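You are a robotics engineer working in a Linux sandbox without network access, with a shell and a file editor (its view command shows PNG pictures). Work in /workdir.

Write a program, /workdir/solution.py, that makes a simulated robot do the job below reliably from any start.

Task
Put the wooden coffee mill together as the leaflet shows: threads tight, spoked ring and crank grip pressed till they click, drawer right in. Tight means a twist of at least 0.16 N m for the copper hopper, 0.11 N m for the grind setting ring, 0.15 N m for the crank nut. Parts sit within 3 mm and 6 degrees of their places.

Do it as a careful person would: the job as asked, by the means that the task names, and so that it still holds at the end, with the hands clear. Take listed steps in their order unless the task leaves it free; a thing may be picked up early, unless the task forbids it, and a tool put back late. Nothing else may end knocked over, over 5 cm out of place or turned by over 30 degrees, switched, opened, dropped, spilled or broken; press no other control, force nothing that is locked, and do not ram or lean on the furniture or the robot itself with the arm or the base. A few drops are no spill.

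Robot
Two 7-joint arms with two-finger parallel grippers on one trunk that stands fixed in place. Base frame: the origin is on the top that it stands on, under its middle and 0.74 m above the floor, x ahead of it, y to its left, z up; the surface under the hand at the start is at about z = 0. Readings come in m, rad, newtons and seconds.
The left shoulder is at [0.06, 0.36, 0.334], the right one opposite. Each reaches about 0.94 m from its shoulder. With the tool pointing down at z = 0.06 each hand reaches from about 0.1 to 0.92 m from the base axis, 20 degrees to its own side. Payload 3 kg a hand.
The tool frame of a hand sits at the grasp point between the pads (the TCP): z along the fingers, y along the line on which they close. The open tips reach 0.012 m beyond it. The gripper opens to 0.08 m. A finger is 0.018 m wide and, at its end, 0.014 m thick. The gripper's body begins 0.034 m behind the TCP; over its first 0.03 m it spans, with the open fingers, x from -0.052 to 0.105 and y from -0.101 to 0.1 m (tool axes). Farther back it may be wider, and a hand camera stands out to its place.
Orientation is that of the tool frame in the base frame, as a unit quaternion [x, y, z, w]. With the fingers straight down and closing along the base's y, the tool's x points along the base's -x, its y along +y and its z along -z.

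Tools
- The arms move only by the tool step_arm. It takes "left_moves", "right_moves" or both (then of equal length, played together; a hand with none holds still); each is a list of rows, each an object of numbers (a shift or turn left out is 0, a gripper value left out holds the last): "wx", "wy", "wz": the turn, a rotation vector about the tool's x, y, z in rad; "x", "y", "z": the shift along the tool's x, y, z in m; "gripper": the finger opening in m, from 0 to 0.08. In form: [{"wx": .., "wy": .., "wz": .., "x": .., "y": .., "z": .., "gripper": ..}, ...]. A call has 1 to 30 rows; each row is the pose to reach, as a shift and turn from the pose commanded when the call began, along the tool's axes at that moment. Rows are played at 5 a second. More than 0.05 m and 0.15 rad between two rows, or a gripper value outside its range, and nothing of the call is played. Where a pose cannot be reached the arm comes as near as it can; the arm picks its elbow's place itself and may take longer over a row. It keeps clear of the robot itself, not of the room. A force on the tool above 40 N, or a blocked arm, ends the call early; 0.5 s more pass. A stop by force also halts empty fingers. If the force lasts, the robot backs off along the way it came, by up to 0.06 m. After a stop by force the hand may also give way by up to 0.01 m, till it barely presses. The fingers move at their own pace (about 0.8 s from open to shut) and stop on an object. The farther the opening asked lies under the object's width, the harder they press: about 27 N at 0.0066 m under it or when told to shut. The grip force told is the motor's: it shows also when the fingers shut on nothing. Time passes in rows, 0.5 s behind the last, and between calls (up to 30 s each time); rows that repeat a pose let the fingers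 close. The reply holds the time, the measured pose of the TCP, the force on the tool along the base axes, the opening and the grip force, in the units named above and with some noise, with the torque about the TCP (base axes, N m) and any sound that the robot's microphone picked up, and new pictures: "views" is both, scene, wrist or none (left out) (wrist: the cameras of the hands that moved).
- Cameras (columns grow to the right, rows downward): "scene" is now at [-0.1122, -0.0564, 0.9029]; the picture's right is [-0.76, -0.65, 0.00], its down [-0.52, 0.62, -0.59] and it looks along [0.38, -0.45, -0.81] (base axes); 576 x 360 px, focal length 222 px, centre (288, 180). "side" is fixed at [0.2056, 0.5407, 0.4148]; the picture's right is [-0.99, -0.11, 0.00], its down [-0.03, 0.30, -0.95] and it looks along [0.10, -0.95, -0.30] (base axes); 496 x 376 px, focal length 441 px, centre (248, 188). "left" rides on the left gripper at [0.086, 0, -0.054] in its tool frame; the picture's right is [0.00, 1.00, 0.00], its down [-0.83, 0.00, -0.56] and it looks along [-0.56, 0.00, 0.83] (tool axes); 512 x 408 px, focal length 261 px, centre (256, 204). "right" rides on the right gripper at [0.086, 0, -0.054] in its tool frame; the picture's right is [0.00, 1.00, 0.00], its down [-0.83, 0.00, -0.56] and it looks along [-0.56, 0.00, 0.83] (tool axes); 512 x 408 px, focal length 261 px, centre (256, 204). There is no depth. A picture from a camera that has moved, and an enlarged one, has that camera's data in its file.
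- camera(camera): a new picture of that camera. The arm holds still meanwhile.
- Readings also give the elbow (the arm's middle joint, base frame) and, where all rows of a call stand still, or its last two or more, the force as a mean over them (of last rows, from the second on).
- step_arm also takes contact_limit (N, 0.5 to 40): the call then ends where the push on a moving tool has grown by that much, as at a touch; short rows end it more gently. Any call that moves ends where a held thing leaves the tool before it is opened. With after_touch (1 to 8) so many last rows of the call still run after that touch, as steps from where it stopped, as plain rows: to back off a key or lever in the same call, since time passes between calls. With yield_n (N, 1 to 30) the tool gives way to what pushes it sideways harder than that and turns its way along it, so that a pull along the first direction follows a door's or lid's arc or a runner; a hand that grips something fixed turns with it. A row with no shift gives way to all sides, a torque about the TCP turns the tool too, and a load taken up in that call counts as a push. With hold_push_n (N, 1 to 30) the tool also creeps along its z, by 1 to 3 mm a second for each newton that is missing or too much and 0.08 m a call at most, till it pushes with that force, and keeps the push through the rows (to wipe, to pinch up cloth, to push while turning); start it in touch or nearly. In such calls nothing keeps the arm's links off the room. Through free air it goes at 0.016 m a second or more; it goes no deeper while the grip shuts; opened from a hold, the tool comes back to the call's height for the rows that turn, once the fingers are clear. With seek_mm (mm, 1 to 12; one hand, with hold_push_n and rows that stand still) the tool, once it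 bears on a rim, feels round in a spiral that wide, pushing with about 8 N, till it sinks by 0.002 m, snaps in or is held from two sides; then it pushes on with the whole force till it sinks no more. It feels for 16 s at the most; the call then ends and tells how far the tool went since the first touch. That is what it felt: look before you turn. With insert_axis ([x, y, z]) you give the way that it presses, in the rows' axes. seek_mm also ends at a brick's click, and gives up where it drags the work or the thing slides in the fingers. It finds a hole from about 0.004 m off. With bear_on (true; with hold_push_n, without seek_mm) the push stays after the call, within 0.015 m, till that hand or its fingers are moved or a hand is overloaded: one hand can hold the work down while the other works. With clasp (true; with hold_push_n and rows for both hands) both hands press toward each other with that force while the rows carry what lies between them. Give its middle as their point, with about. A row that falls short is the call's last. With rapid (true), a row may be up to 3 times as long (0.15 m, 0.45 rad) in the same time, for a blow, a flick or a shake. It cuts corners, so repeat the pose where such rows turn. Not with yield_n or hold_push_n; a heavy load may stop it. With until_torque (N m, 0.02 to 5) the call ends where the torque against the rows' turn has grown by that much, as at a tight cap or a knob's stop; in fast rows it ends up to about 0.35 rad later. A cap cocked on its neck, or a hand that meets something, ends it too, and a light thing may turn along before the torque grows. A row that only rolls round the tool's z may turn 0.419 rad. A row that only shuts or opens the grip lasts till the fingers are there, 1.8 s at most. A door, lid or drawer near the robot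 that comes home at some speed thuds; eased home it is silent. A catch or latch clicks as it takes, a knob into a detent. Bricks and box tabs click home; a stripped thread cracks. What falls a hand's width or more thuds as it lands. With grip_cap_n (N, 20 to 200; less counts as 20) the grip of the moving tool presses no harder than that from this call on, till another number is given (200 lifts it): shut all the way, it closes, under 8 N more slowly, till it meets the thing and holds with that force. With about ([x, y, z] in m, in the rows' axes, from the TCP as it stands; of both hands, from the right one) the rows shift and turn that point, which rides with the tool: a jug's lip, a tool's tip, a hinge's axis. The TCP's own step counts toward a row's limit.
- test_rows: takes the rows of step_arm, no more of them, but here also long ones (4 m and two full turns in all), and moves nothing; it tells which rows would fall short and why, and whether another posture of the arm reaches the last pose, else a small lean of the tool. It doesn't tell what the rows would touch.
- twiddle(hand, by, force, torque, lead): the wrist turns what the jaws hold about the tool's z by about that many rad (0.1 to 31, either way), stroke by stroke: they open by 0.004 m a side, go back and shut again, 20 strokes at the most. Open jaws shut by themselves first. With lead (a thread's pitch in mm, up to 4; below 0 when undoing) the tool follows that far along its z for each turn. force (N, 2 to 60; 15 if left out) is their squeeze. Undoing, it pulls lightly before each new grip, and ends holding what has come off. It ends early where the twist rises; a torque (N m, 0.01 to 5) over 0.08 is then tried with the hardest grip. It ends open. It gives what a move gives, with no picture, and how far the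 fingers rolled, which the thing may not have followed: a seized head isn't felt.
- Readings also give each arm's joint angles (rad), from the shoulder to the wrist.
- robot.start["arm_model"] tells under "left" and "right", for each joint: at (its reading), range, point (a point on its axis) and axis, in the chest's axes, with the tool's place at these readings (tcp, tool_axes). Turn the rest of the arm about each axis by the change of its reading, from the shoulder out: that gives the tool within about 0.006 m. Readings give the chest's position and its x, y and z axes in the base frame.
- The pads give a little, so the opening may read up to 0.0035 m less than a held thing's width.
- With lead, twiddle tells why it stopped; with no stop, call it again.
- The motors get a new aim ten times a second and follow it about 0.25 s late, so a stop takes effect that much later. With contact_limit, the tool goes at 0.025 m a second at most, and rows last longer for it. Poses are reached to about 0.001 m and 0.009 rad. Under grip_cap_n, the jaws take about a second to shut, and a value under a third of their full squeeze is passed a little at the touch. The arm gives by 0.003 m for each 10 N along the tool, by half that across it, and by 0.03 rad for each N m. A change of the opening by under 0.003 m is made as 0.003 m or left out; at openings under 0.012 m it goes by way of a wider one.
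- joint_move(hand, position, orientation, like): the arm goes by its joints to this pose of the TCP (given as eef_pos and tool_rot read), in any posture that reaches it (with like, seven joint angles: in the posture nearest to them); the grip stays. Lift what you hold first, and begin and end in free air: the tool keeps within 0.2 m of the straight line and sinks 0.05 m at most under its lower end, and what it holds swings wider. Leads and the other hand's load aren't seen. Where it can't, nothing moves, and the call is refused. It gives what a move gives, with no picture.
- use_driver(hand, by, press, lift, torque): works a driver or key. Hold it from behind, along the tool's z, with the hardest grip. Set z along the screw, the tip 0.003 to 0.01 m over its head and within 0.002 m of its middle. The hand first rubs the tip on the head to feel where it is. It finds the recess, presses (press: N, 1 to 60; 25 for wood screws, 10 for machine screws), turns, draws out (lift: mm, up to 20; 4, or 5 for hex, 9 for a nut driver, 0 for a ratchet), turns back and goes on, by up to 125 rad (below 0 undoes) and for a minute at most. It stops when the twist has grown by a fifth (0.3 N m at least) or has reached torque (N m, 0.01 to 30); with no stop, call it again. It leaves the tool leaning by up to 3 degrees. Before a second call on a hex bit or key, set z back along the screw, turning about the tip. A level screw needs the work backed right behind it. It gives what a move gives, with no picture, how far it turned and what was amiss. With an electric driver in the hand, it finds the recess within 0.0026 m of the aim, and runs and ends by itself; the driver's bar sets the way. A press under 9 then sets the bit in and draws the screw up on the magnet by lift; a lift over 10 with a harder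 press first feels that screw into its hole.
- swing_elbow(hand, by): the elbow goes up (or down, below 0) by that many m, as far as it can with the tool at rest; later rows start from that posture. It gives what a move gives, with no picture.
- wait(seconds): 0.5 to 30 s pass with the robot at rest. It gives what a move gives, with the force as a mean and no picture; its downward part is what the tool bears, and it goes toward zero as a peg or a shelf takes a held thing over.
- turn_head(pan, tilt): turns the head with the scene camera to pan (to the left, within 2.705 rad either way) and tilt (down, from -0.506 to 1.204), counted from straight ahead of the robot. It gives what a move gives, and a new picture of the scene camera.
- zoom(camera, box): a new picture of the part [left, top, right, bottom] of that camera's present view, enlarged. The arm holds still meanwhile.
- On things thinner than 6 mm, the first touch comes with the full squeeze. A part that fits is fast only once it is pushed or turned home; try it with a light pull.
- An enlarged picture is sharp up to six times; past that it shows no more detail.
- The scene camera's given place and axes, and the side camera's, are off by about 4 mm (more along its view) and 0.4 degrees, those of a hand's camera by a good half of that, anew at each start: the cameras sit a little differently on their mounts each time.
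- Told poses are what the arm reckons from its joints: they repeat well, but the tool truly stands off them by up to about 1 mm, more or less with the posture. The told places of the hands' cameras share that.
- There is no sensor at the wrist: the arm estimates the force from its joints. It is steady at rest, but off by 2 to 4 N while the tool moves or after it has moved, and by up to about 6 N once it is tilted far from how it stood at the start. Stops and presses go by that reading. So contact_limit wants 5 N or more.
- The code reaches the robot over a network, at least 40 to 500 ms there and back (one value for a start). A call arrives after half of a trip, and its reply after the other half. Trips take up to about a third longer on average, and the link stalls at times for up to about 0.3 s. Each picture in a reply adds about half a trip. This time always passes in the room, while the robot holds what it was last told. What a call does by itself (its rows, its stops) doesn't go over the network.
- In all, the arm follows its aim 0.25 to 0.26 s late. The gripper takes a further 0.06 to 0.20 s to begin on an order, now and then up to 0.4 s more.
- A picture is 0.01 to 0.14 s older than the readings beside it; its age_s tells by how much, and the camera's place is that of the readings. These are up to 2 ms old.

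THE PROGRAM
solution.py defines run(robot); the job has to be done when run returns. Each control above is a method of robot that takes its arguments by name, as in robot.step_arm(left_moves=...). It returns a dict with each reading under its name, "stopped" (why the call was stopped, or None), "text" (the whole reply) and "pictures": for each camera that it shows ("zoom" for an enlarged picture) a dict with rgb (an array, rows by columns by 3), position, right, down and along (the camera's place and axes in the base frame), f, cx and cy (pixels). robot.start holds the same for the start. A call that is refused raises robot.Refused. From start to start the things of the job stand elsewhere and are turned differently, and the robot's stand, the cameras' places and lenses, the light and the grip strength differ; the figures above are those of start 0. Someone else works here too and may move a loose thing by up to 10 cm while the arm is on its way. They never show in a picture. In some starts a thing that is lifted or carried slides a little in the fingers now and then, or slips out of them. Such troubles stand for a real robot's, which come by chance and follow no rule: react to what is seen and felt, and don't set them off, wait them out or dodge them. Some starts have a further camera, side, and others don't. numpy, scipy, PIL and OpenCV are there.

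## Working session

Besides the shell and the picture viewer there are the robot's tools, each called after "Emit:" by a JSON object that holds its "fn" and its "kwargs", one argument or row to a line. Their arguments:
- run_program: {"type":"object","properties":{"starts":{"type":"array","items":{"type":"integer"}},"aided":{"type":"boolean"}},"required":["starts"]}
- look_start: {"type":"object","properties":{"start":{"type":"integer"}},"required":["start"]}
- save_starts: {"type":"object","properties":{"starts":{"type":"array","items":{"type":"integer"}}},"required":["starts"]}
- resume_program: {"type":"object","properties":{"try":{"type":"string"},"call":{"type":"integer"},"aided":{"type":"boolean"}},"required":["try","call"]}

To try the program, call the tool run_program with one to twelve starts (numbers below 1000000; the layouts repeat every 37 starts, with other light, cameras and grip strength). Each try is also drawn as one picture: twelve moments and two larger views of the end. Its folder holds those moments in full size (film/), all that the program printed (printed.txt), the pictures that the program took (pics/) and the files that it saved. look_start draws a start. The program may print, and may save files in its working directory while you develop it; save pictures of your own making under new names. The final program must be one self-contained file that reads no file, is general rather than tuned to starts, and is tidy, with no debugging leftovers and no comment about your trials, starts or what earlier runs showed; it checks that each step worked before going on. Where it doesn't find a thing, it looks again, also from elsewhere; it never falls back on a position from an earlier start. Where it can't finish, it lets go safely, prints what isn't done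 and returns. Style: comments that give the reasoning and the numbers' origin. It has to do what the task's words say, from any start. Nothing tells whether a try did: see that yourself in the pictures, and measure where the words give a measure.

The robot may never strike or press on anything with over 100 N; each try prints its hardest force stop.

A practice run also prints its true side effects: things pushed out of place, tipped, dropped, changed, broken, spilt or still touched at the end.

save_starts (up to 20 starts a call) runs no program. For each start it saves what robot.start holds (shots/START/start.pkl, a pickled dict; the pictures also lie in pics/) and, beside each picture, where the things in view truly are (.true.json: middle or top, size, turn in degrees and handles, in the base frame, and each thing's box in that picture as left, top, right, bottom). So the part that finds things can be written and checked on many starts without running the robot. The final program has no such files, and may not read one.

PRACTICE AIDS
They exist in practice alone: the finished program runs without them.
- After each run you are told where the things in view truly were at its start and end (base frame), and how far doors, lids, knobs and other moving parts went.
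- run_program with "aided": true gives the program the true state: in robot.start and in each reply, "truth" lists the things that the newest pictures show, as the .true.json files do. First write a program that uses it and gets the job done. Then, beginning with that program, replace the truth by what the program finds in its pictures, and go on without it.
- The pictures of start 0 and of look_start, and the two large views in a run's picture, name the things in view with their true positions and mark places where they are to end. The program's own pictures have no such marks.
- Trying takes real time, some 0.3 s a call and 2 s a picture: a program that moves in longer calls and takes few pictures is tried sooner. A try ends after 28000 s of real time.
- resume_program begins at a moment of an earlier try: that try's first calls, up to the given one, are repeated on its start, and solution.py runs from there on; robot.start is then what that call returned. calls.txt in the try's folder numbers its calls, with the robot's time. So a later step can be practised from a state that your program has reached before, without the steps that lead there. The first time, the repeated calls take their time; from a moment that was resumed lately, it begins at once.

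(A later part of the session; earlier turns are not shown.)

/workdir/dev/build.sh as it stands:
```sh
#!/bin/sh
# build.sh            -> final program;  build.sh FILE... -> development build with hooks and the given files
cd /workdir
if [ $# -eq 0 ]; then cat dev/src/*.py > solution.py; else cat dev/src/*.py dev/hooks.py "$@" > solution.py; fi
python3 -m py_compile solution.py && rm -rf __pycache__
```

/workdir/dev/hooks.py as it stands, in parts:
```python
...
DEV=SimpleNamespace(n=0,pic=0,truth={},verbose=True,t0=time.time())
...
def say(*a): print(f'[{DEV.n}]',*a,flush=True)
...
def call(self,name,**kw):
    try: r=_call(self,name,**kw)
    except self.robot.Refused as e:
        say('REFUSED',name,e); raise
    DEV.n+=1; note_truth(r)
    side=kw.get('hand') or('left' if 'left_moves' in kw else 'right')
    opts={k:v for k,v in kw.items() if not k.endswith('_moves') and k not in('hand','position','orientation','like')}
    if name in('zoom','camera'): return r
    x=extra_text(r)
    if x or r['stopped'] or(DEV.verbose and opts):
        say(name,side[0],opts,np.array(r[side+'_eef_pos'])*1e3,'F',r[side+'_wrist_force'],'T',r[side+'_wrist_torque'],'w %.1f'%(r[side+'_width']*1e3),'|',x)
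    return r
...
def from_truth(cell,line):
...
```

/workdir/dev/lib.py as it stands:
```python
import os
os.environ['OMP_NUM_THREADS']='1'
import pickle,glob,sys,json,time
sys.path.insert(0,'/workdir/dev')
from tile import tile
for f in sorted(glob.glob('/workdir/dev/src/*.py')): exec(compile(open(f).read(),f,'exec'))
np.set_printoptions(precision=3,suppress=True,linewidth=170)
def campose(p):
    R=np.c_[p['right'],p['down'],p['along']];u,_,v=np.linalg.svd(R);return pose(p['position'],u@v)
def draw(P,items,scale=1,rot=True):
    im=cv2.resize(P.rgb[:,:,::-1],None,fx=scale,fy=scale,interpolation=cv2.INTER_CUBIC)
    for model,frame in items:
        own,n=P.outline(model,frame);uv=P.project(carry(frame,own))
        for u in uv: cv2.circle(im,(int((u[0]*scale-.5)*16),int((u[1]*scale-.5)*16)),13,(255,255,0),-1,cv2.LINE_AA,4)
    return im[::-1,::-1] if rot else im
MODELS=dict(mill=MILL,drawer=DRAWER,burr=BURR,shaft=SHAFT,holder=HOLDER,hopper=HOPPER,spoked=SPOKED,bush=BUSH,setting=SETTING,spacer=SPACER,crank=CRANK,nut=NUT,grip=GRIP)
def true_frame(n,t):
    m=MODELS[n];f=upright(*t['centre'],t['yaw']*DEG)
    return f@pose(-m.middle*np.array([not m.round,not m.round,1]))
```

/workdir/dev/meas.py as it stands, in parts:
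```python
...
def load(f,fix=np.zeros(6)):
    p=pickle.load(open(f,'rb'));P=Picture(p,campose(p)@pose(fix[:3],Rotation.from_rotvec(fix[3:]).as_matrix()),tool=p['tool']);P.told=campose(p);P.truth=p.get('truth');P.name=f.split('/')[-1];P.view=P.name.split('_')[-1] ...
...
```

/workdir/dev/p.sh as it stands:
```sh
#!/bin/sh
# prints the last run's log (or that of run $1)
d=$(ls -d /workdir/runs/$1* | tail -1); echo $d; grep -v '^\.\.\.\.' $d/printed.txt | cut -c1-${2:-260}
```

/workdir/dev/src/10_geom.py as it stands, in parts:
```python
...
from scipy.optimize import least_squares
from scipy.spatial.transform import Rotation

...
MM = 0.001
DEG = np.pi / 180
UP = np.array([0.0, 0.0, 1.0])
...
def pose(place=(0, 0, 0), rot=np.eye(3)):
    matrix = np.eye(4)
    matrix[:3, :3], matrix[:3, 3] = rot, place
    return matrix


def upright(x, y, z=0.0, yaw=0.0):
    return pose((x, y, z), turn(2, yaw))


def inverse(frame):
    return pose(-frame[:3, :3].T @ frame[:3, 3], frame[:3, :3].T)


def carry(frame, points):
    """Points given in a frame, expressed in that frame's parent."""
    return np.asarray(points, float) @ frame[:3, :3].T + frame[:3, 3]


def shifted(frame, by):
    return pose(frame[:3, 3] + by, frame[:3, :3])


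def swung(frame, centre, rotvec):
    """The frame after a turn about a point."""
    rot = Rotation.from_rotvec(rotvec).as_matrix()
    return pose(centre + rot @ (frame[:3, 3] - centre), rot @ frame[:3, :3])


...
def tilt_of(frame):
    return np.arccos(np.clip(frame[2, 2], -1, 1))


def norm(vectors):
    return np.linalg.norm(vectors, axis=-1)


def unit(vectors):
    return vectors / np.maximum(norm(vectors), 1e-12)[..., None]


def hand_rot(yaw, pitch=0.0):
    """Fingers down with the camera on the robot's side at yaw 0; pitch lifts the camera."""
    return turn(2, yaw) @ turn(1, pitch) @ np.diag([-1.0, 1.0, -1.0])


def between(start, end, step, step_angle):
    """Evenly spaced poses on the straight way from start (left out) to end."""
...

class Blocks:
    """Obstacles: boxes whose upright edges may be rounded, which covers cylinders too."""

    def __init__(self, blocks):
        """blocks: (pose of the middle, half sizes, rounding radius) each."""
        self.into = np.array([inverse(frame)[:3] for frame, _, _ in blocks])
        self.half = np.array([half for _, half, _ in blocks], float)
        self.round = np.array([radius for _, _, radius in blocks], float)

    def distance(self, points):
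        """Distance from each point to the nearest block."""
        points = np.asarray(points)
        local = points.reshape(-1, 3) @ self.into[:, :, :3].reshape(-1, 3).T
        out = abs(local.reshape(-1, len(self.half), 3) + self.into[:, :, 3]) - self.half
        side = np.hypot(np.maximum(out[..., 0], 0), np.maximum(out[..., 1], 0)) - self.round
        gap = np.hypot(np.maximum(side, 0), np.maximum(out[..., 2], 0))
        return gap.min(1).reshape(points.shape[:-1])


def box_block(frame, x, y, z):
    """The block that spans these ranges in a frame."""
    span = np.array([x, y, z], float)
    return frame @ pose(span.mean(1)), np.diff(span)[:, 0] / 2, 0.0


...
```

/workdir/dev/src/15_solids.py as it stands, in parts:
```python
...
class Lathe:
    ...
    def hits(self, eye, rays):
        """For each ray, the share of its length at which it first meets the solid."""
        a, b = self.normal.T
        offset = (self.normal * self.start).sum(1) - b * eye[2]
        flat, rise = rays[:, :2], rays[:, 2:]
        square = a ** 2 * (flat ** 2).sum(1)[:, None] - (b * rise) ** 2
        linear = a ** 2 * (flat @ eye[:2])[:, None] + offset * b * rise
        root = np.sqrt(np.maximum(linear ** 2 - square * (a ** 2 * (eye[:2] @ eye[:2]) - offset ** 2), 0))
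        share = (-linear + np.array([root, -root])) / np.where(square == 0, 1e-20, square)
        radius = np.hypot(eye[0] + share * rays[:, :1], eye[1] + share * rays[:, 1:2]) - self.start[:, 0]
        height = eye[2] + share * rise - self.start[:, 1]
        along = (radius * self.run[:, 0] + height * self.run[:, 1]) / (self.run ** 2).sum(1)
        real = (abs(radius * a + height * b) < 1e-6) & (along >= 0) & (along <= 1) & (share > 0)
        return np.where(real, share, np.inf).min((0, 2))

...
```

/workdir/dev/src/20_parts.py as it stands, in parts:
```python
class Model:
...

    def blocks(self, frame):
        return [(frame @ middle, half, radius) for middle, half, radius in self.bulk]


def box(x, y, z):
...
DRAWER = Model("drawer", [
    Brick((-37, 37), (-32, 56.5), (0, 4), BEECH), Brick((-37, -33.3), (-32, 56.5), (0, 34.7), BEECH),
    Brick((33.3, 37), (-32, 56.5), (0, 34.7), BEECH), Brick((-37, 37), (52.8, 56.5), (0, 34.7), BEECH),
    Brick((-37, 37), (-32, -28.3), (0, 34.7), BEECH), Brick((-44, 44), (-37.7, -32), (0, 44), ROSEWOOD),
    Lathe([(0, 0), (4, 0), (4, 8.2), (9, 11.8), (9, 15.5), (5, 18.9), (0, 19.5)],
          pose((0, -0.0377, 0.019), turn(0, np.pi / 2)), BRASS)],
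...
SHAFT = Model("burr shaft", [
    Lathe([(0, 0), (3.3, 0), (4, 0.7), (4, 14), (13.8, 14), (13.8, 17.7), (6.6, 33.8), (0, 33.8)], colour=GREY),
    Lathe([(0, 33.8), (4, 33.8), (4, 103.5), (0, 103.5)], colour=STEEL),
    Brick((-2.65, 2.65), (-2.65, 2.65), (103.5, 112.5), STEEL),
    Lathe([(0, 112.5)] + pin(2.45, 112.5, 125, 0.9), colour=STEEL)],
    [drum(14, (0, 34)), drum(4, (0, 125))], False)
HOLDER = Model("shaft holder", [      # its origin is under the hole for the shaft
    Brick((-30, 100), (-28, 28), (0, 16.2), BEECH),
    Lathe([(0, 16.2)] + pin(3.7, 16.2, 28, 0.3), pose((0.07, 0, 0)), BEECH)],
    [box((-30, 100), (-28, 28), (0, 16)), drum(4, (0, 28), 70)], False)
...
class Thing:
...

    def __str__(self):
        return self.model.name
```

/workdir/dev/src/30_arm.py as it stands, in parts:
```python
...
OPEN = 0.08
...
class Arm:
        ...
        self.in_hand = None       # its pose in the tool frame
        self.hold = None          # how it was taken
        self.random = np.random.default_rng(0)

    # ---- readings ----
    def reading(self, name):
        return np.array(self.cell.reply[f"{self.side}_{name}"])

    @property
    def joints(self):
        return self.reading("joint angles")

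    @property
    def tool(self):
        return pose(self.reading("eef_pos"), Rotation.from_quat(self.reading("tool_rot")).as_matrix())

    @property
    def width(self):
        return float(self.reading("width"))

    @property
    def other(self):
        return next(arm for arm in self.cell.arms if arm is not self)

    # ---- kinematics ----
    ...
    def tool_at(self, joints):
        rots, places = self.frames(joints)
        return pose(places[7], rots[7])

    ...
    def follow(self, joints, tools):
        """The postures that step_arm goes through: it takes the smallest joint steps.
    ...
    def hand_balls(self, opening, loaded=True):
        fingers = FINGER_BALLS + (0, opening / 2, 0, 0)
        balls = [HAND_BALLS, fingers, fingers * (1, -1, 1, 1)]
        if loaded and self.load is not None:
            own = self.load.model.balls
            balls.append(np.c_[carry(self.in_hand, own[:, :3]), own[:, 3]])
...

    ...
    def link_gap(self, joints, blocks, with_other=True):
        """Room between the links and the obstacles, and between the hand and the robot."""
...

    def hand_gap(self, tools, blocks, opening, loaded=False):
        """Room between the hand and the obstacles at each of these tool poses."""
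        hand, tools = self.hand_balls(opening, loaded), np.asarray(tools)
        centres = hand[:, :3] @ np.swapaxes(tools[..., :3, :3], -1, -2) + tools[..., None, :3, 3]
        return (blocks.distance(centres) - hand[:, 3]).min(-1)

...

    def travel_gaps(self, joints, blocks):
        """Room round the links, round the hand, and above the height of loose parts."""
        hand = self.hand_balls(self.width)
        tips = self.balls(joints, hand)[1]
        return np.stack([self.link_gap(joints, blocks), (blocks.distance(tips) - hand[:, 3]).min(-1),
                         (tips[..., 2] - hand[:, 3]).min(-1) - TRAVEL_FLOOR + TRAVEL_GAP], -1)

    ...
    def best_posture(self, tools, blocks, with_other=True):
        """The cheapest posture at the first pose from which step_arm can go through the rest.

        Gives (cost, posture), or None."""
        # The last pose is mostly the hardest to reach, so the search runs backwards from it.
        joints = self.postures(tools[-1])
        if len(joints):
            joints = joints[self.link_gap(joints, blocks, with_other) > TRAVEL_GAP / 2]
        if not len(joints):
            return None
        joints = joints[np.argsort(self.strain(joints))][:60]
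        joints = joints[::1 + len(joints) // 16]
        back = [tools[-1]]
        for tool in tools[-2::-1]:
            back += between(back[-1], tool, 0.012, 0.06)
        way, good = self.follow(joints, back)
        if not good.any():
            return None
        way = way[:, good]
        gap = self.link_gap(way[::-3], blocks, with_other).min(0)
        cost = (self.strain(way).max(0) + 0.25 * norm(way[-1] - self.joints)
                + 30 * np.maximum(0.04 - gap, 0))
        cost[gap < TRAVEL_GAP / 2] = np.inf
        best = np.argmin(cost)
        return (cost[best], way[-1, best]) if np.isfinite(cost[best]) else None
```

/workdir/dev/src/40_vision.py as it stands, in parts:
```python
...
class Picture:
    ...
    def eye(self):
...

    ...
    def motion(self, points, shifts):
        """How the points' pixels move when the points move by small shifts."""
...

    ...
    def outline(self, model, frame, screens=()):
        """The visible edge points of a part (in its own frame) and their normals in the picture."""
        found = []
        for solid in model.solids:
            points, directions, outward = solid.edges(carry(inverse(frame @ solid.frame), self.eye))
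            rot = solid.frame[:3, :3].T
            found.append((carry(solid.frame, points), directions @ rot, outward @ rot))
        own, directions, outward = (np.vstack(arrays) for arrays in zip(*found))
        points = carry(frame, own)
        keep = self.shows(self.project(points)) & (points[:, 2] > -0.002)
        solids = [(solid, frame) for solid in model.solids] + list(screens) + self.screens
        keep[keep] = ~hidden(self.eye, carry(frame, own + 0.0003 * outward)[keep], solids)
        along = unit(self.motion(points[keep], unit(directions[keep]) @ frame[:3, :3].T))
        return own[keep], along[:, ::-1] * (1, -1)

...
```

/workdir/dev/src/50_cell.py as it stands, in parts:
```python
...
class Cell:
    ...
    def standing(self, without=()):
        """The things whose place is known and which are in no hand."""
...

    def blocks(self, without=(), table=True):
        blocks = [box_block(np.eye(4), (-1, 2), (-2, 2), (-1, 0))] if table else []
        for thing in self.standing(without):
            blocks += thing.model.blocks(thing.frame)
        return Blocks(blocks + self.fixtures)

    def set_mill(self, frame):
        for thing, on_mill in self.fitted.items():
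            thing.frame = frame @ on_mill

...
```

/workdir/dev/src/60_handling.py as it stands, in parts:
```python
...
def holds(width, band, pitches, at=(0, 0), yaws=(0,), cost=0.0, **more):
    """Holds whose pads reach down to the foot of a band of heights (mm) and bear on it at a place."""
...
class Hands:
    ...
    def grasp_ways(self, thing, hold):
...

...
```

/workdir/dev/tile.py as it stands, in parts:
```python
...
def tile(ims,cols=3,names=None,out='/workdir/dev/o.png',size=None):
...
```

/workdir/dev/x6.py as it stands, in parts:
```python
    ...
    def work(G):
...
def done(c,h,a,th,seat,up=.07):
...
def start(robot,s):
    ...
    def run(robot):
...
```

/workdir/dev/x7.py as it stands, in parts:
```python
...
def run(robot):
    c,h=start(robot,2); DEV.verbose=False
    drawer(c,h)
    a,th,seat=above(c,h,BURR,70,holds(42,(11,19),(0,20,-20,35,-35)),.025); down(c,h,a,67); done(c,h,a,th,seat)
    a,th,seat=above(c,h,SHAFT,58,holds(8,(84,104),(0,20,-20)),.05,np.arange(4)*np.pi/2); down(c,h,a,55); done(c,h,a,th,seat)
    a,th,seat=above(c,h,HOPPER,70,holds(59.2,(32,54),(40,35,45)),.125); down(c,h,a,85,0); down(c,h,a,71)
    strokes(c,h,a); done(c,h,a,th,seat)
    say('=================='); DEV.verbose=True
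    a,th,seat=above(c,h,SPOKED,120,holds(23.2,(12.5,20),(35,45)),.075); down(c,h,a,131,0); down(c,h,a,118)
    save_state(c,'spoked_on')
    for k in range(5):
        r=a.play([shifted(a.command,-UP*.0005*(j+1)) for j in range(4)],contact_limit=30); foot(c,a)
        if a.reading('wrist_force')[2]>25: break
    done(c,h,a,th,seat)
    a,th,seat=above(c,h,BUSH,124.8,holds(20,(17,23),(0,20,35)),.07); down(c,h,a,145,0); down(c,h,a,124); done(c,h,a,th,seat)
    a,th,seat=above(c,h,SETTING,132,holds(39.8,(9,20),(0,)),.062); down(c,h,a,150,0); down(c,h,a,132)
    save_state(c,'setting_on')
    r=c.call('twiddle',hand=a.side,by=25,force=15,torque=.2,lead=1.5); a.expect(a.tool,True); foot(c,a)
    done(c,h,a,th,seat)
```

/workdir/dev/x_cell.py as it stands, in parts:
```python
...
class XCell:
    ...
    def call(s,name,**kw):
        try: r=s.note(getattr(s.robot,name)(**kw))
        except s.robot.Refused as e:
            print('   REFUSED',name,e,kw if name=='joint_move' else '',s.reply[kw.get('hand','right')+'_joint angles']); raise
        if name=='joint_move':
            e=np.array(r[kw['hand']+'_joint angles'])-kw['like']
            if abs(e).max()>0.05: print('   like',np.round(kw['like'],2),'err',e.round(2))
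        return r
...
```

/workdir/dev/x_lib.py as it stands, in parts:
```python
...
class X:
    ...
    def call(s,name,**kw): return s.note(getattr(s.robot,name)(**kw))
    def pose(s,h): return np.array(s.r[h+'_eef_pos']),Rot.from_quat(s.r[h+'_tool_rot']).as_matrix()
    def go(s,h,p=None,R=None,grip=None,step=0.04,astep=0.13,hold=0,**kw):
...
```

Emit:
{"fn": "run_program", "kwargs": {
  "starts": [2],
  "aided": true
}}

```text
start 2: the program ran to its end; ended at 50 s after 23 calls; force stops 0; side effects: mill drawer is still touched; picture: runs/018_start2/film.png
truly, at the start (base frame, m): wooden coffee mill middle [0.427, -0.321, 0.04], turned -94.0 degrees; grounds drawer middle [0.208, -0.535, 0.022], turned 137.0 degrees; ring burr middle [0.209, -0.368, 0.01], turned 57.0 degrees; burr shaft middle [0.394, -0.45, 0.066], turned -99.0 degrees; bronze bush middle [0.483, -0.431, 0.012], turned 82.0 degrees; crank spacer middle [0.362, -0.218, 0.004], turned 109.0 degrees; mill crank middle [0.202, -0.235, 0.012], turned 139.0 degrees; copper hopper middle [0.451, -0.189, 0.028], turned -101.0 degrees; spoked bearing ring middle [0.43, -0.06, 0.01], turned 58.0 degrees; grind setting ring middle [0.287, -0.208, 0.01], turned -37.0 degrees; crank nut middle [0.34, -0.065, 0.009], turned -110.0 degrees; crank grip middle [0.248, -0.11, 0.014], turned 8.0 degrees; leaflet middle [0.622, -0.29, 0.133], turned -89.0 degrees; mesh filter middle [0.44, 0.05, 0.032], turned -90.0 degrees; shaft holder middle [0.389, -0.485, 0.014], turned -99.0 degrees; teal dripper middle [0.31, 0.039, 0.033], turned -90.0 degrees
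truly, at the end (base frame, m): wooden coffee mill middle [0.427, -0.321, 0.04], turned -94.0 degrees; grounds drawer middle [0.207, -0.535, 0.102], turned 137.0 degrees; ring burr middle [0.209, -0.368, 0.01], turned 57.0 degrees; burr shaft middle [0.394, -0.45, 0.066], turned -99.0 degrees; bronze bush middle [0.483, -0.431, 0.012], turned 82.0 degrees; crank spacer middle [0.362, -0.218, 0.004], turned 109.0 degrees; mill crank middle [0.202, -0.235, 0.012], turned 139.0 degrees; copper hopper middle [0.451, -0.189, 0.028], turned -101.0 degrees; spoked bearing ring middle [0.43, -0.06, 0.01], turned 58.0 degrees; grind setting ring middle [0.287, -0.208, 0.01], turned -37.0 degrees; crank nut middle [0.34, -0.065, 0.009], turned -110.0 degrees; crank grip middle [0.248, -0.11, 0.014], turned 8.0 degrees; shaft holder middle [0.389, -0.485, 0.014], turned -99.0 degrees; walnut post middle [0.475, 0.29, 0.074], turned -90.0 degrees; glass beaker middle [0.4, 0.38, 0.046], turned -90.0 degrees; walnut post middle [0.475, 0.23, 0.074], turned -90.0 degrees
[3]   fit001 mill body 1 at [ 426.01 -322.72   -0.92] yaw -93.8 tilt 0.0 share 0.89
[5]   fit002 mill body 1 at [ 427.16 -319.9    -0.81] yaw -93.7 tilt 0.0 share 0.90
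[7]   fit003 mill body 1 at [ 429.1  -322.07   -1.17] yaw -93.7 tilt 0.0 share 0.91
[7] calibrated left [-0.18  0.93 -0.08] [-5.46 -1.76 -1.14] mill [ 427.46 -321.66   -0.07] -93.7041980230448
[11]   fit004 mill body 1 at [ 427.15 -319.34   -0.58] yaw -93.4 tilt 0.0 share 0.91
[13]   fit005 mill body 1 at [ 425.99 -321.6    -0.54] yaw -93.4 tilt 0.0 share 0.92
[15]   fit006 mill body 1 at [ 424.33 -319.4    -0.48] yaw -93.4 tilt 0.0 share 0.95
[15] calibrated right [ 0.86 -0.2  -0.44] [-2.94  3.45  1.7 ] mill [ 425.81 -320.03   -0.01] -93.40807814695464
[15] plan drawer ('right', 'cost 6.4 pitch 15') 0.2s
[19]   fit007 drawer 1 at [ 206.84 -534.29    0.2 ] yaw 136.9 tilt 0.0 share 0.80
Traceback (most recent call last):
  File "solution.py", line 1353, in run
    try: f(robot)
         ~^^^^^^^
  File "solution.py", line 1372, in run
    drawer(c,h)
    ~~~~~~^^^^^
  File "solution.py", line 1324, in drawer
    p=h.plan(th,opts,work); h.take(th,p); a=p.arm; way=h.bring(a,work)
                                                       ~~~~~~~^^^^^^^^
  File "solution.py", line 1212, in bring
    raise Trouble(f"no way to bring the {arm.load}")
<run_path>.Trouble: no way to bring the drawer
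............................................................................................................................................................................................................................................................................................................................................................................................................................................................................................................................................................................................................................................................................................................................
```

```bash
cd /workdir; dev/p.sh "" 400 | grep -E "stroke|short|Trace" | head -20; dev/p.sh "" 400 | sed -n '/=====/,$p'
```

```text
Traceback (most recent call last):
```

View /workdir/dev/lay1.png

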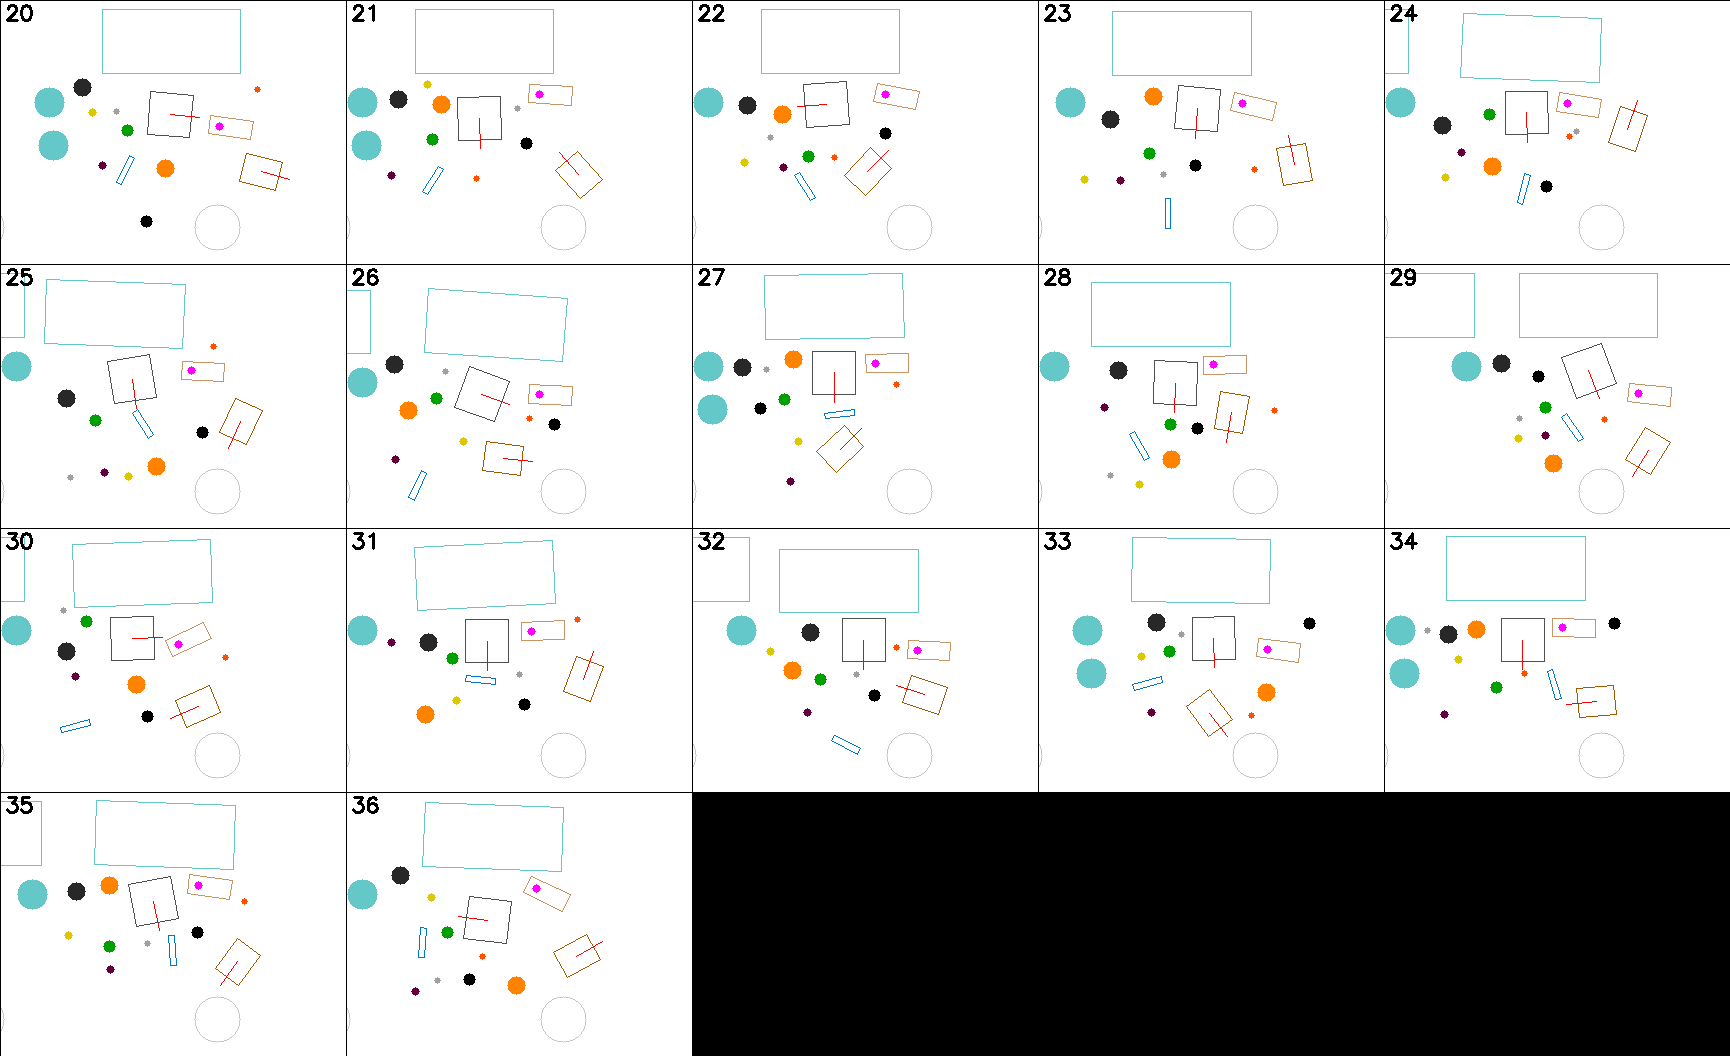

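```bash
cd /workdir && sed -i 's/start(robot,2)/start(robot,24)/' dev/x7.py && dev/build.sh dev/x6.py dev/x7.py
```

```text
(no output)
```

Emit:
{"fn": "run_program", "kwargs": {
  "starts": [24],
  "aided": true
}}

```text
start 24: the program ran to its end; ended at 36 s after 14 calls; force stops 0; side effects: none; picture: runs/019_start24/film.png
truly, at the start (base frame, m): wooden coffee mill middle [0.408, -0.133, 0.04], turned -89.0 degrees; grounds drawer middle [0.359, -0.439, 0.022], turned 71.0 degrees; ring burr middle [0.186, -0.191, 0.01], turned -43.0 degrees; burr shaft middle [0.437, -0.256, 0.066], turned -99.0 degrees; bronze bush middle [0.336, -0.262, 0.012], turned -137.0 degrees; crank spacer middle [0.352, -0.284, 0.004], turned 89.0 degrees; mill crank middle [0.177, -0.123, 0.012], turned -14.0 degrees; copper hopper middle [0.246, -0.03, 0.028], turned 104.0 degrees; spoked bearing ring middle [0.37, 0.124, 0.01], turned -90.0 degrees; grind setting ring middle [0.403, -0.02, 0.01], turned 113.0 degrees; crank nut middle [0.213, 0.114, 0.009], turned -134.0 degrees; crank grip middle [0.288, 0.066, 0.014], turned -67.0 degrees; leaflet middle [0.605, -0.146, 0.133], turned -92.0 degrees; shaft holder middle [0.431, -0.291, 0.014], turned -99.0 degrees; mesh filter middle [0.44, 0.25, 0.032], turned -90.0 degrees; leaflet middle [0.624, 0.435, 0.133], turned -90.0 degrees
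truly, at the end (base frame, m): wooden coffee mill middle [0.408, -0.133, 0.04], turned -89.0 degrees; grounds drawer middle [0.359, -0.439, 0.022], turned 71.0 degrees; ring burr middle [0.186, -0.191, 0.01], turned -43.0 degrees; burr shaft middle [0.437, -0.256, 0.066], turned -99.0 degrees; bronze bush middle [0.336, -0.262, 0.012], turned -137.0 degrees; crank spacer middle [0.352, -0.284, 0.004], turned 89.0 degrees; mill crank middle [0.177, -0.123, 0.012], turned -14.0 degrees; copper hopper middle [0.246, -0.03, 0.028], turned 104.0 degrees; spoked bearing ring middle [0.37, 0.124, 0.01], turned -90.0 degrees; grind setting ring middle [0.403, -0.02, 0.01], turned 113.0 degrees; crank nut middle [0.213, 0.114, 0.009], turned -134.0 degrees; crank grip middle [0.288, 0.066, 0.014], turned -67.0 degrees; leaflet middle [0.605, -0.146, 0.133], turned -92.0 degrees; shaft holder middle [0.431, -0.291, 0.014], turned -99.0 degrees; walnut post middle [0.475, 0.43, 0.074], turned -90.0 degrees; walnut post middle [0.475, 0.49, 0.074], turned -90.0 degrees
[3]   fit001 mill body 1 at [ 409.02 -130.97   -1.76] yaw -89.2 tilt 0.0 share 0.92
[5]   fit002 mill body 1 at [ 411.06 -135.23   -1.93] yaw -89.2 tilt 0.0 share 0.93
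[7]   fit003 mill body 1 at [ 406.21 -135.12   -2.25] yaw -89.2 tilt 0.0 share 0.91
[7] calibrated left [-0.44 -1.17 -3.03] [ 0.04 -3.04 -1.45] mill [ 408.66 -133.66   -0.28] -89.18671473596865
[10]   fit004 mill body 1 at [ 406.77 -132.53   -1.89] yaw -89.1 tilt 0.0 share 0.91
[12]   fit005 mill body 1 at [ 407.86 -131.41   -1.92] yaw -89.1 tilt 0.0 share 0.93
[14]   fit006 mill body 1 at [ 408.9  -132.89   -2.23] yaw -89.1 tilt 0.0 share 0.91
[14] calibrated right [-0.75  0.32 -1.85] [-0.71 -0.54  0.02] mill [ 407.85 -132.3    -0.41] -89.06965041493447
[14] plan drawer None 0.0s
Traceback (most recent call last):
  File "solution.py", line 1353, in run
    try: f(robot)
         ~^^^^^^^
  File "solution.py", line 1372, in run
    drawer(c,h)
    ~~~~~~^^^^^
  File "solution.py", line 1324, in drawer
    p=h.plan(th,opts,work); h.take(th,p); a=p.arm; way=h.bring(a,work)
                            ~~~~~~^^^^^^
  File "solution.py", line 1168, in take
    arm, hold = plan.arm, plan.hold
                ^^^^^^^^
AttributeError: 'NoneType' object has no attribute 'arm'
............................................................................................................................................................................................................................................................................................................................................................................................................................................................................................................................................................................................................................................................................................................................
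```

```bash
cd /workdir; dev/p.sh "" 400 | grep -E "stroke|short|Trace|foot" | head -20; dev/p.sh "" 400 | sed -n '/=====/,$p'
```

```text
Traceback (most recent call last):
```

```bash
cd /workdir && cat > dev/off.py <<'E'
# offline harness: a Cell from a start's truth with a kinematic stand-in for the robot
from lib import *
exec(compile(open('/workdir/dev/hooks.py').read(),'hooks','exec'))
LINES={0:-.033,2:-.033,11:-.033,29:-.033,5:-.133,13:-.133,6:.117,9:.117,10:.117,23:.117,35:.117,12:.067,17:.067,18:.067,20:.067,32:.067,33:.067}
class Mock:
    class Refused(Exception): pass
    def __init__(s,n):
        s.start=pickle.load(open(f'/workdir/shots/{n}/start.pkl','rb'))
        s.start['truth']=[t for cam in('left','right','side','scene') if os.path.exists(f'/workdir/shots/{n}/pics/000_{cam}.true.json') for t in json.load(open(f'/workdir/shots/{n}/pics/000_{cam}.true.json'))['things']]
        s.state={k:v for k,v in s.start.items() if k.startswith(('left_','right_'))}; s.state.update(stopped=None,text='',pictures={}); s.calls=0; s.worst=1
    def arm(s,side): return getattr(s.cell,side)
    def put(s,side,q):
        t=s.arm(side).tool_at(q); s.state.update({side+'_joint angles':list(q),side+'_eef_pos':list(t[:3,3]),side+'_tool_rot':list(Rotation.from_matrix(t[:3,:3]).as_quat())})
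    def joint_move(s,hand,position,orientation,like): s.put(hand,np.array(like)); return dict(s.state)
    def step_arm(s,**kw):
        for side in('left','right'):
            rows=kw.get(side+'_moves')
            if not rows: continue
            a=s.arm(side); assert len(rows)<=30
            tools=[a.command@pose([r.get(k,0) for k in 'xyz'],Rotation.from_rotvec([r.get('w'+k,0) for k in 'xyz']).as_matrix()) for r in rows]
            fine=[t for p,q in zip([a.command]+tools,tools) for t in between(p,q,.012,.06)]
            way,good=a.follow(a.joints,fine)
            gap=a.link_gap(way[:,0],s.cell.blocks()).min()
            if not good[0] or gap<.004: say('!!! MOCK bad line',side,good[0],'gap %.3f'%gap,tools[-1][:3,3],traceback.extract_stack(limit=7)[0].name,traceback.extract_stack(limit=6)[0].name,traceback.extract_stack(limit=5)[0].name)
            s.put(side,way[-1,0])
            for r in rows:
                if 'gripper' in r: s.state[side+'_width']=r['gripper'] if r['gripper']>0 else getattr(a,'mock_width',0)
        return dict(s.state)
def cell_of(n):
    DEV.truth.clear(); r=Mock(n); c=Cell(r); r.cell=c; from_truth(c,LINES.get(n%37,.167)); return c
E
cat > dev/t.py <<'E'
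from off import *
c=cell_of(24); h=Hands(c); th=c.things[DRAWER]; a=c.right
for hold in holds(74,(12,34),(0,15,30),at=(0,-20),yaws=(-90,))+holds(74,(12,34),(0,-15,-30),at=(0,-20),yaws=(90,)):
    way=h.grasp_ways(th,hold)[0]; G=hold.tool; m=c.mill.frame
    w2=[m@pose((0,-.120,.09))@G,m@pose((0,-.120,.011))@G,m@pose((0,-.060,.011))@G]
    for w in way,w2:
        print({str(t):round(float(a.hand_gap(w,Blocks(t.model.blocks(t.frame)),.08).min()),4) for t in c.standing([th]) if a.hand_gap(w,Blocks(t.model.blocks(t.frame)),.08).min()<.02},a.hand_gap(w,Blocks(c.fixtures),.08).min())
print(c.wall,th.frame)
E
cd dev; python3 t.py
```

```text
{} -0.004815328384193608
{'mill body': 0.001, 'copper hopper': 0.0125} 0.10482727223392622
{} -0.012916413052656207
{'mill body': 0.0167, 'copper hopper': 0.0109} 0.11924900543366196
{} -0.0205578185195082
{'mill body': 0.0163, 'copper hopper': 0.0082} 0.09251656648274321
{} -0.004815328384193608
{'mill body': 0.002, 'copper hopper': 0.0125} 0.11765175944147292
{} -0.012916413052656207
{'mill body': 0.0124, 'copper hopper': 0.0109} 0.11134805607753438
{} -0.0205578185195082
{'mill body': 0.0163, 'copper hopper': 0.0082, 'crank': 0.0044} 0.09251656648274321
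-0.5429999999999999 [[ 0.33 -0.95  0.    0.36]
 [ 0.95  0.33  0.   -0.44]
 [ 0.    0.    1.    0.  ]
 [ 0.    0.    0.    1.  ]]
```

```bash
cd /workdir && python3 - <<'E'
p='/workdir/dev/src/10_geom.py'
s=open(p).read()
old=s[s.index("    def distance(self, points):"):s.index("def box_block")]
new='''    def distances(self, points):
        """Distance from each point to each block."""
        points = np.asarray(points)
        local = points.reshape(-1, 3) @ self.into[:, :, :3].reshape(-1, 3).T
        out = np.maximum(abs(local.reshape(-1, len(self.half), 3) + self.into[:, :, 3]) - self.half, 0)
        side = np.maximum(np.hypot(out[..., 0], out[..., 1]) - self.round, 0)
        return np.hypot(side, out[..., 2]).reshape(points.shape[:-1] + (-1,))

    def distance(self, points):
        return self.distances(points).min(-1)


'''
s=s.replace(old,new)
s=s.replace('''class Blocks:''','''def along(way, step, step_angle):
    """A list of poses with the gaps filled in."""
    return way[:1] + [frame for a, b in zip(way, way[1:]) for frame in between(a, b, step, step_angle)]


def swept(frames, balls):
    """Where balls (x, y, z, radius) come to be at each of these poses, as one array."""
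    frames = np.asarray(frames)
    centres = balls[:, :3] @ np.swapaxes(frames[:, :3, :3], 1, 2) + frames[:, None, :3, 3]
    return np.c_[centres.reshape(-1, 3), np.tile(balls[:, 3], len(frames))]


class Blocks:''')
open(p,'w').write(s)

p='/workdir/dev/src/30_arm.py'
s=open(p).read()
old=s[s.index("    def hand_gap(self"):s.index("    def travel_gaps(self")]
s=s.replace(old,'')
old=s[s.index("        back = [tools[-1]]"):s.index("        if not good.any():")]
s=s.replace(old,"        way, good = self.follow(joints, along(tools[::-1], 0.015, 0.1))\n")
open(p,'w').write(s)

p='/workdir/dev/src/40_vision.py'
s=open(p).read()
s=s.replace("along = unit(self.motion(","heading = unit(self.motion(").replace("return own[keep], along[:, ::-1]","return own[keep], heading[:, ::-1]")
open(p,'w').write(s)
p='/workdir/dev/src/15_solids.py'
s=open(p).read()
s=s.replace("        along = (radius * self.run[:, 0]","        on_side = (radius * self.run[:, 0]").replace("(along >= 0) & (along <= 1)","(on_side >= 0) & (on_side <= 1)")
open(p,'w').write(s)

p='/workdir/dev/src/50_cell.py'
s=open(p).read()
old=s[s.index("    def blocks(self, without"):s.index("    def set_mill(")]
new='''    def loose(self):
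        """The parts that may be put elsewhere; the shaft stands only in its holder."""
        return [thing for thing in self.standing(self.fitted)
                if thing.model is not HOLDER and (thing.model is not SHAFT or thing.lies)]

    def blocks(self):
        return Blocks([box_block(np.eye(4), (-1, 2), (-2, 2), (-1, 0))] + self.fixtures
                      + [block for thing in self.standing() for block in thing.blocks])

    def gaps(self, balls, things):
        """Room between balls (x, y, z, radius) and each of these things, and the fixtures (None)."""
        owned = [(None, block) for block in self.fixtures] + [(t, block) for t in things for block in t.blocks]
        apart = (Blocks([block for _, block in owned]).distances(balls[:, :3]) - balls[:, 3:]).min(0)
        gaps = {}
        for (owner, _), gap in zip(owned, apart):
            gaps[owner] = min(gap, gaps.get(owner, np.inf))
        return gaps

'''
s=s.replace(old,new)
open(p,'w').write(s)

p='/workdir/dev/src/20_parts.py'
s=open(p).read()
s=s.replace('''
    def blocks(self, frame):
        return [(frame @ middle, half, radius) for middle, half, radius in self.bulk]
''','')
s=s.replace('''    def __str__(self):''','''    @property
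    def blocks(self):
        return [(self.frame @ middle, half, radius) for middle, half, radius in self.model.bulk]

    @property
    def lies(self):
        return tilt_of(self.frame) > 0.5

    def __str__(self):''')
open(p,'w').write(s)
E
cat > dev/src/55_planning.py <<'E'


# --------------------------------------------------------------------------------------
# Planning: which arm takes a part, by which hold, and what has to be moved first.
# Costs are on the scale of Arm.strain, where an easy posture costs about 1.
# --------------------------------------------------------------------------------------
PAD = np.array([(x, 0, z) for x in np.linspace(-9, 9, 7) for z in np.linspace(-8, 12, 11)]) * MM
YAWS = np.arange(0, 360, 20) * DEG
HAND_GAP = 2.5 * MM         # least room between the hand and a thing beside it
LOAD_GAP = 6 * MM           # the same for a load, of which only points on the skin are checked
LIFT = 0.08                 # from this height above its grasp the camera has a part in the middle
CLEARING_COST = 2.5         # for each part that has to be put aside first
STAGING_COST = 4.0          # for setting the part itself down and taking it anew


class Hold:
    """One way to grasp a part: the tool's pose in the part's frame, and the width there."""

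    def __init__(self, tool, width, cost):
        self.tool, self.width, self.cost = tool, width, cost
        self.opening = min(width + 14 * MM, OPEN)


def holds(width, band, pitches, at=(0, 0), yaws=(0,), cost=0.0):
    """Holds whose pads reach down to the foot of a band of heights (mm) and bear on it at a place.

    The pitches (degrees) come in the order of preference."""
    found = []
    for yaw, (rank, pitch) in itertools.product(yaws, enumerate(pitches)):
        rot = hand_rot(yaw * DEG, pitch * DEG)
        pad = PAD @ rot.T
        height = band[0] * MM - pad[:, 2].min()
        bearing = pad[pad[:, 2] + height <= band[1] * MM].mean(0)
        place = np.r_[np.array(at) * MM - bearing[:2], height]
        found.append(Hold(pose(place, rot), width * MM, cost + 0.3 * rank))
    return found


def way_down(tool, rise):
    return [shifted(tool, rise * UP), tool]


def spins(model):
    """The turns about its own axis that leave a part as good to hold or to place as before."""
    return YAWS if model.round else np.arange(4) * np.pi / 2 if model is SHAFT else [0.0]


def cheapest(options):
    return min(filter(None, options), key=lambda option: option.cost, default=None)


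class Planner:
    def __init__(self, cell):
        self.cell = cell

    def best_way(self, arm, ways, opening, thing=None, in_hand=None, may_clear=False):
        """The cheapest of several ways (lists of tool poses), or None.

        thing is what the hand is after, and in_hand its pose if it is carried. With may_clear,
        loose parts in the way only add to the cost and are named."""
        cell = self.cell
        others = cell.standing([thing])
        movable = cell.loose() if may_clear else []
        rated = []
        for way in ways:
            tools = along(way, 0.015, 0.2)
            balls = swept(tools, arm.hand_balls(opening, loaded=False))
            if (balls[:, 2] < balls[:, 3]).any():
                continue
            gaps = cell.gaps(balls, others)
            if in_hand is not None:
                skin = np.c_[thing.model.skin, np.full(len(thing.model.skin), LOAD_GAP - HAND_GAP)]
                load = swept(np.array(tools) @ in_hand, skin)
                for other, gap in cell.gaps(load, [t for t in others if t not in cell.fitted]).items():
                    gaps[other] = min(gap, gaps[other])
                balls = np.vstack([balls, load])
            in_way = [other for other in gaps if gaps[other] < HAND_GAP]
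            if all(other in movable for other in in_way):
                tightest = min(gap for other, gap in gaps.items() if other not in in_way)
                rated.append(SimpleNamespace(cost=CLEARING_COST * len(in_way) + 100 * max(0.012 - tightest, 0),
                                             arm=arm, tools=way, in_way=in_way, room=balls))
        best, blocks = None, cell.blocks()
        for option in sorted(rated, key=lambda option: option.cost):
            if best and best.cost < option.cost + 1.4:
                break
            posture = arm.best_posture(option.tools, blocks, with_other=False)
            if posture:
                option.cost, option.posture = option.cost + posture[0], posture[1]
                best = cheapest([best, option])
        return best

    def best_grasp(self, arm, thing, frame, hold, may_clear):
        turns = spins(thing.model)
        if tilt_of(frame) > 0.5:
            # A lying part is taken with both pads at one height.
            closing = hold.tool[:3, 1]
            level = np.arctan2(frame[2, 1], frame[2, 0]) - np.arctan2(closing[1], closing[0]) + np.pi / 2
            turns = [level, level + np.pi]
        tools = [frame @ upright(0, 0, 0, spin) @ hold.tool for spin in turns]
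        grasp = self.best_way(arm, [way_down(tool, LIFT) for tool in tools if tool[2, 2] < -0.5],
                              hold.opening, thing, may_clear=may_clear)
        if grasp:
            grasp.hold, grasp.in_hand = hold, inverse(grasp.tools[-1]) @ frame
            grasp.cost += hold.cost
        return grasp

    def plan(self, thing, options, work, may_clear=True):
        """Chooses the arm and hold with which a part is taken and its work is done.

        work(grasp) gives the ways that do the work with the tool at that pose on the part.
        Gives the best grasp that suits the work (or None) and the best use for each arm and hold."""
        best, uses = None, []
        for hold, arm in itertools.product(sorted(options, key=lambda h: h.cost), self.cell.arms[::-1]):
            if best and best.cost < hold.cost + 2.6:
                break
            use = self.best_way(arm, work(hold.tool), hold.opening, thing, inverse(hold.tool), may_clear)
            if use:
                use.hold = hold
                uses.append(use)
                grasp = self.best_grasp(arm, thing, thing.frame, hold, may_clear)
                if grasp:
                    grasp.cost, grasp.use = grasp.cost + use.cost, use
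                    best = cheapest([best, grasp])
        return best, sorted(uses, key=lambda use: use.cost + use.hold.cost)

    def spots(self, thing, keep_clear):
        """Places on the job's side of the tape where a part can stand, the best first."""
        cell, model = self.cell, thing.model
        grid = np.array([(x, y, 0.01) for x in np.arange(0.12, 0.58, 0.015)
                         for y in np.arange(cell.wall + 0.08, cell.tape, 0.015)])
        reach = norm((model.skin - model.middle)[:, :2]).max()
        beside = Blocks(cell.fixtures + [block for other in cell.standing([thing]) for block in other.blocks])
        room = beside.distance(grid) - reach
        for balls in keep_clear:
            low = balls[balls[:, 2] - balls[:, 3] < model.height + 0.01]
            if len(low):
                room = np.minimum(room, cKDTree(low[:, :2]).query(grid[:, :2])[0] - reach - low[:, 3].mean())
        # An arm works best some 0.42 m from its shoulder; 45 mm round a part let the fingers in.
        awkward = np.min([abs(norm((grid - arm.shoulder)[:, :2]) - 0.42) for arm in cell.arms], 0)
        merit = np.minimum(room, 0.045) - 0.15 * awkward - 0.03 * norm(grid - cell.mill.middle)
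        chosen = []
        for k in np.argsort(-merit):
            if room[k] > 0.012 and all(norm(grid[k] - other) > 0.04 for other in chosen):
                chosen.append(grid[k])
        return [upright(*place[:2]) @ pose(-model.middle * (1, 1, 0)) for place in chosen]

    def plan_move(self, thing, options, keep_clear, suits=lambda frame: True, may_clear=True):
        """A grasp and a use that set a part down upright at a free spot that suits."""
        grasps = [self.best_grasp(arm, thing, thing.frame, hold, may_clear)
                  for hold in options for arm in self.cell.arms]
        grasps = sorted(filter(None, grasps), key=lambda grasp: grasp.cost)
        grasps = [grasp for grasp in grasps if len(grasp.in_way) == len(grasps[0].in_way)][:5]
        for spot in self.spots(thing, keep_clear) if grasps else []:
            middle = carry(spot, thing.model.middle)
            frames = [swung(spot, middle, yaw * UP) for yaw in YAWS[::2]]
            if thing.model.round:
                frames = frames if suits(spot) else []
            else:
                frames = [frame for frame in frames if suits(frame)]
            for grasp in grasps if frames else []:
                grasp.work = lambda tool: [way_down(frame @ tool, LIFT) for frame in frames]
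                grasp.use = self.best_way(grasp.arm, grasp.work(inverse(grasp.in_hand)), grasp.hold.opening,
                                          thing, grasp.in_hand)
                if grasp.use and grasp.use.cost < 4:
                    return grasp
        return None
E
sed -i 's/^from scipy.spatial.transform import Rotation/from scipy.spatial import cKDTree\nfrom scipy.spatial.transform import Rotation/' dev/src/10_geom.py
```

```text
(no output)
```

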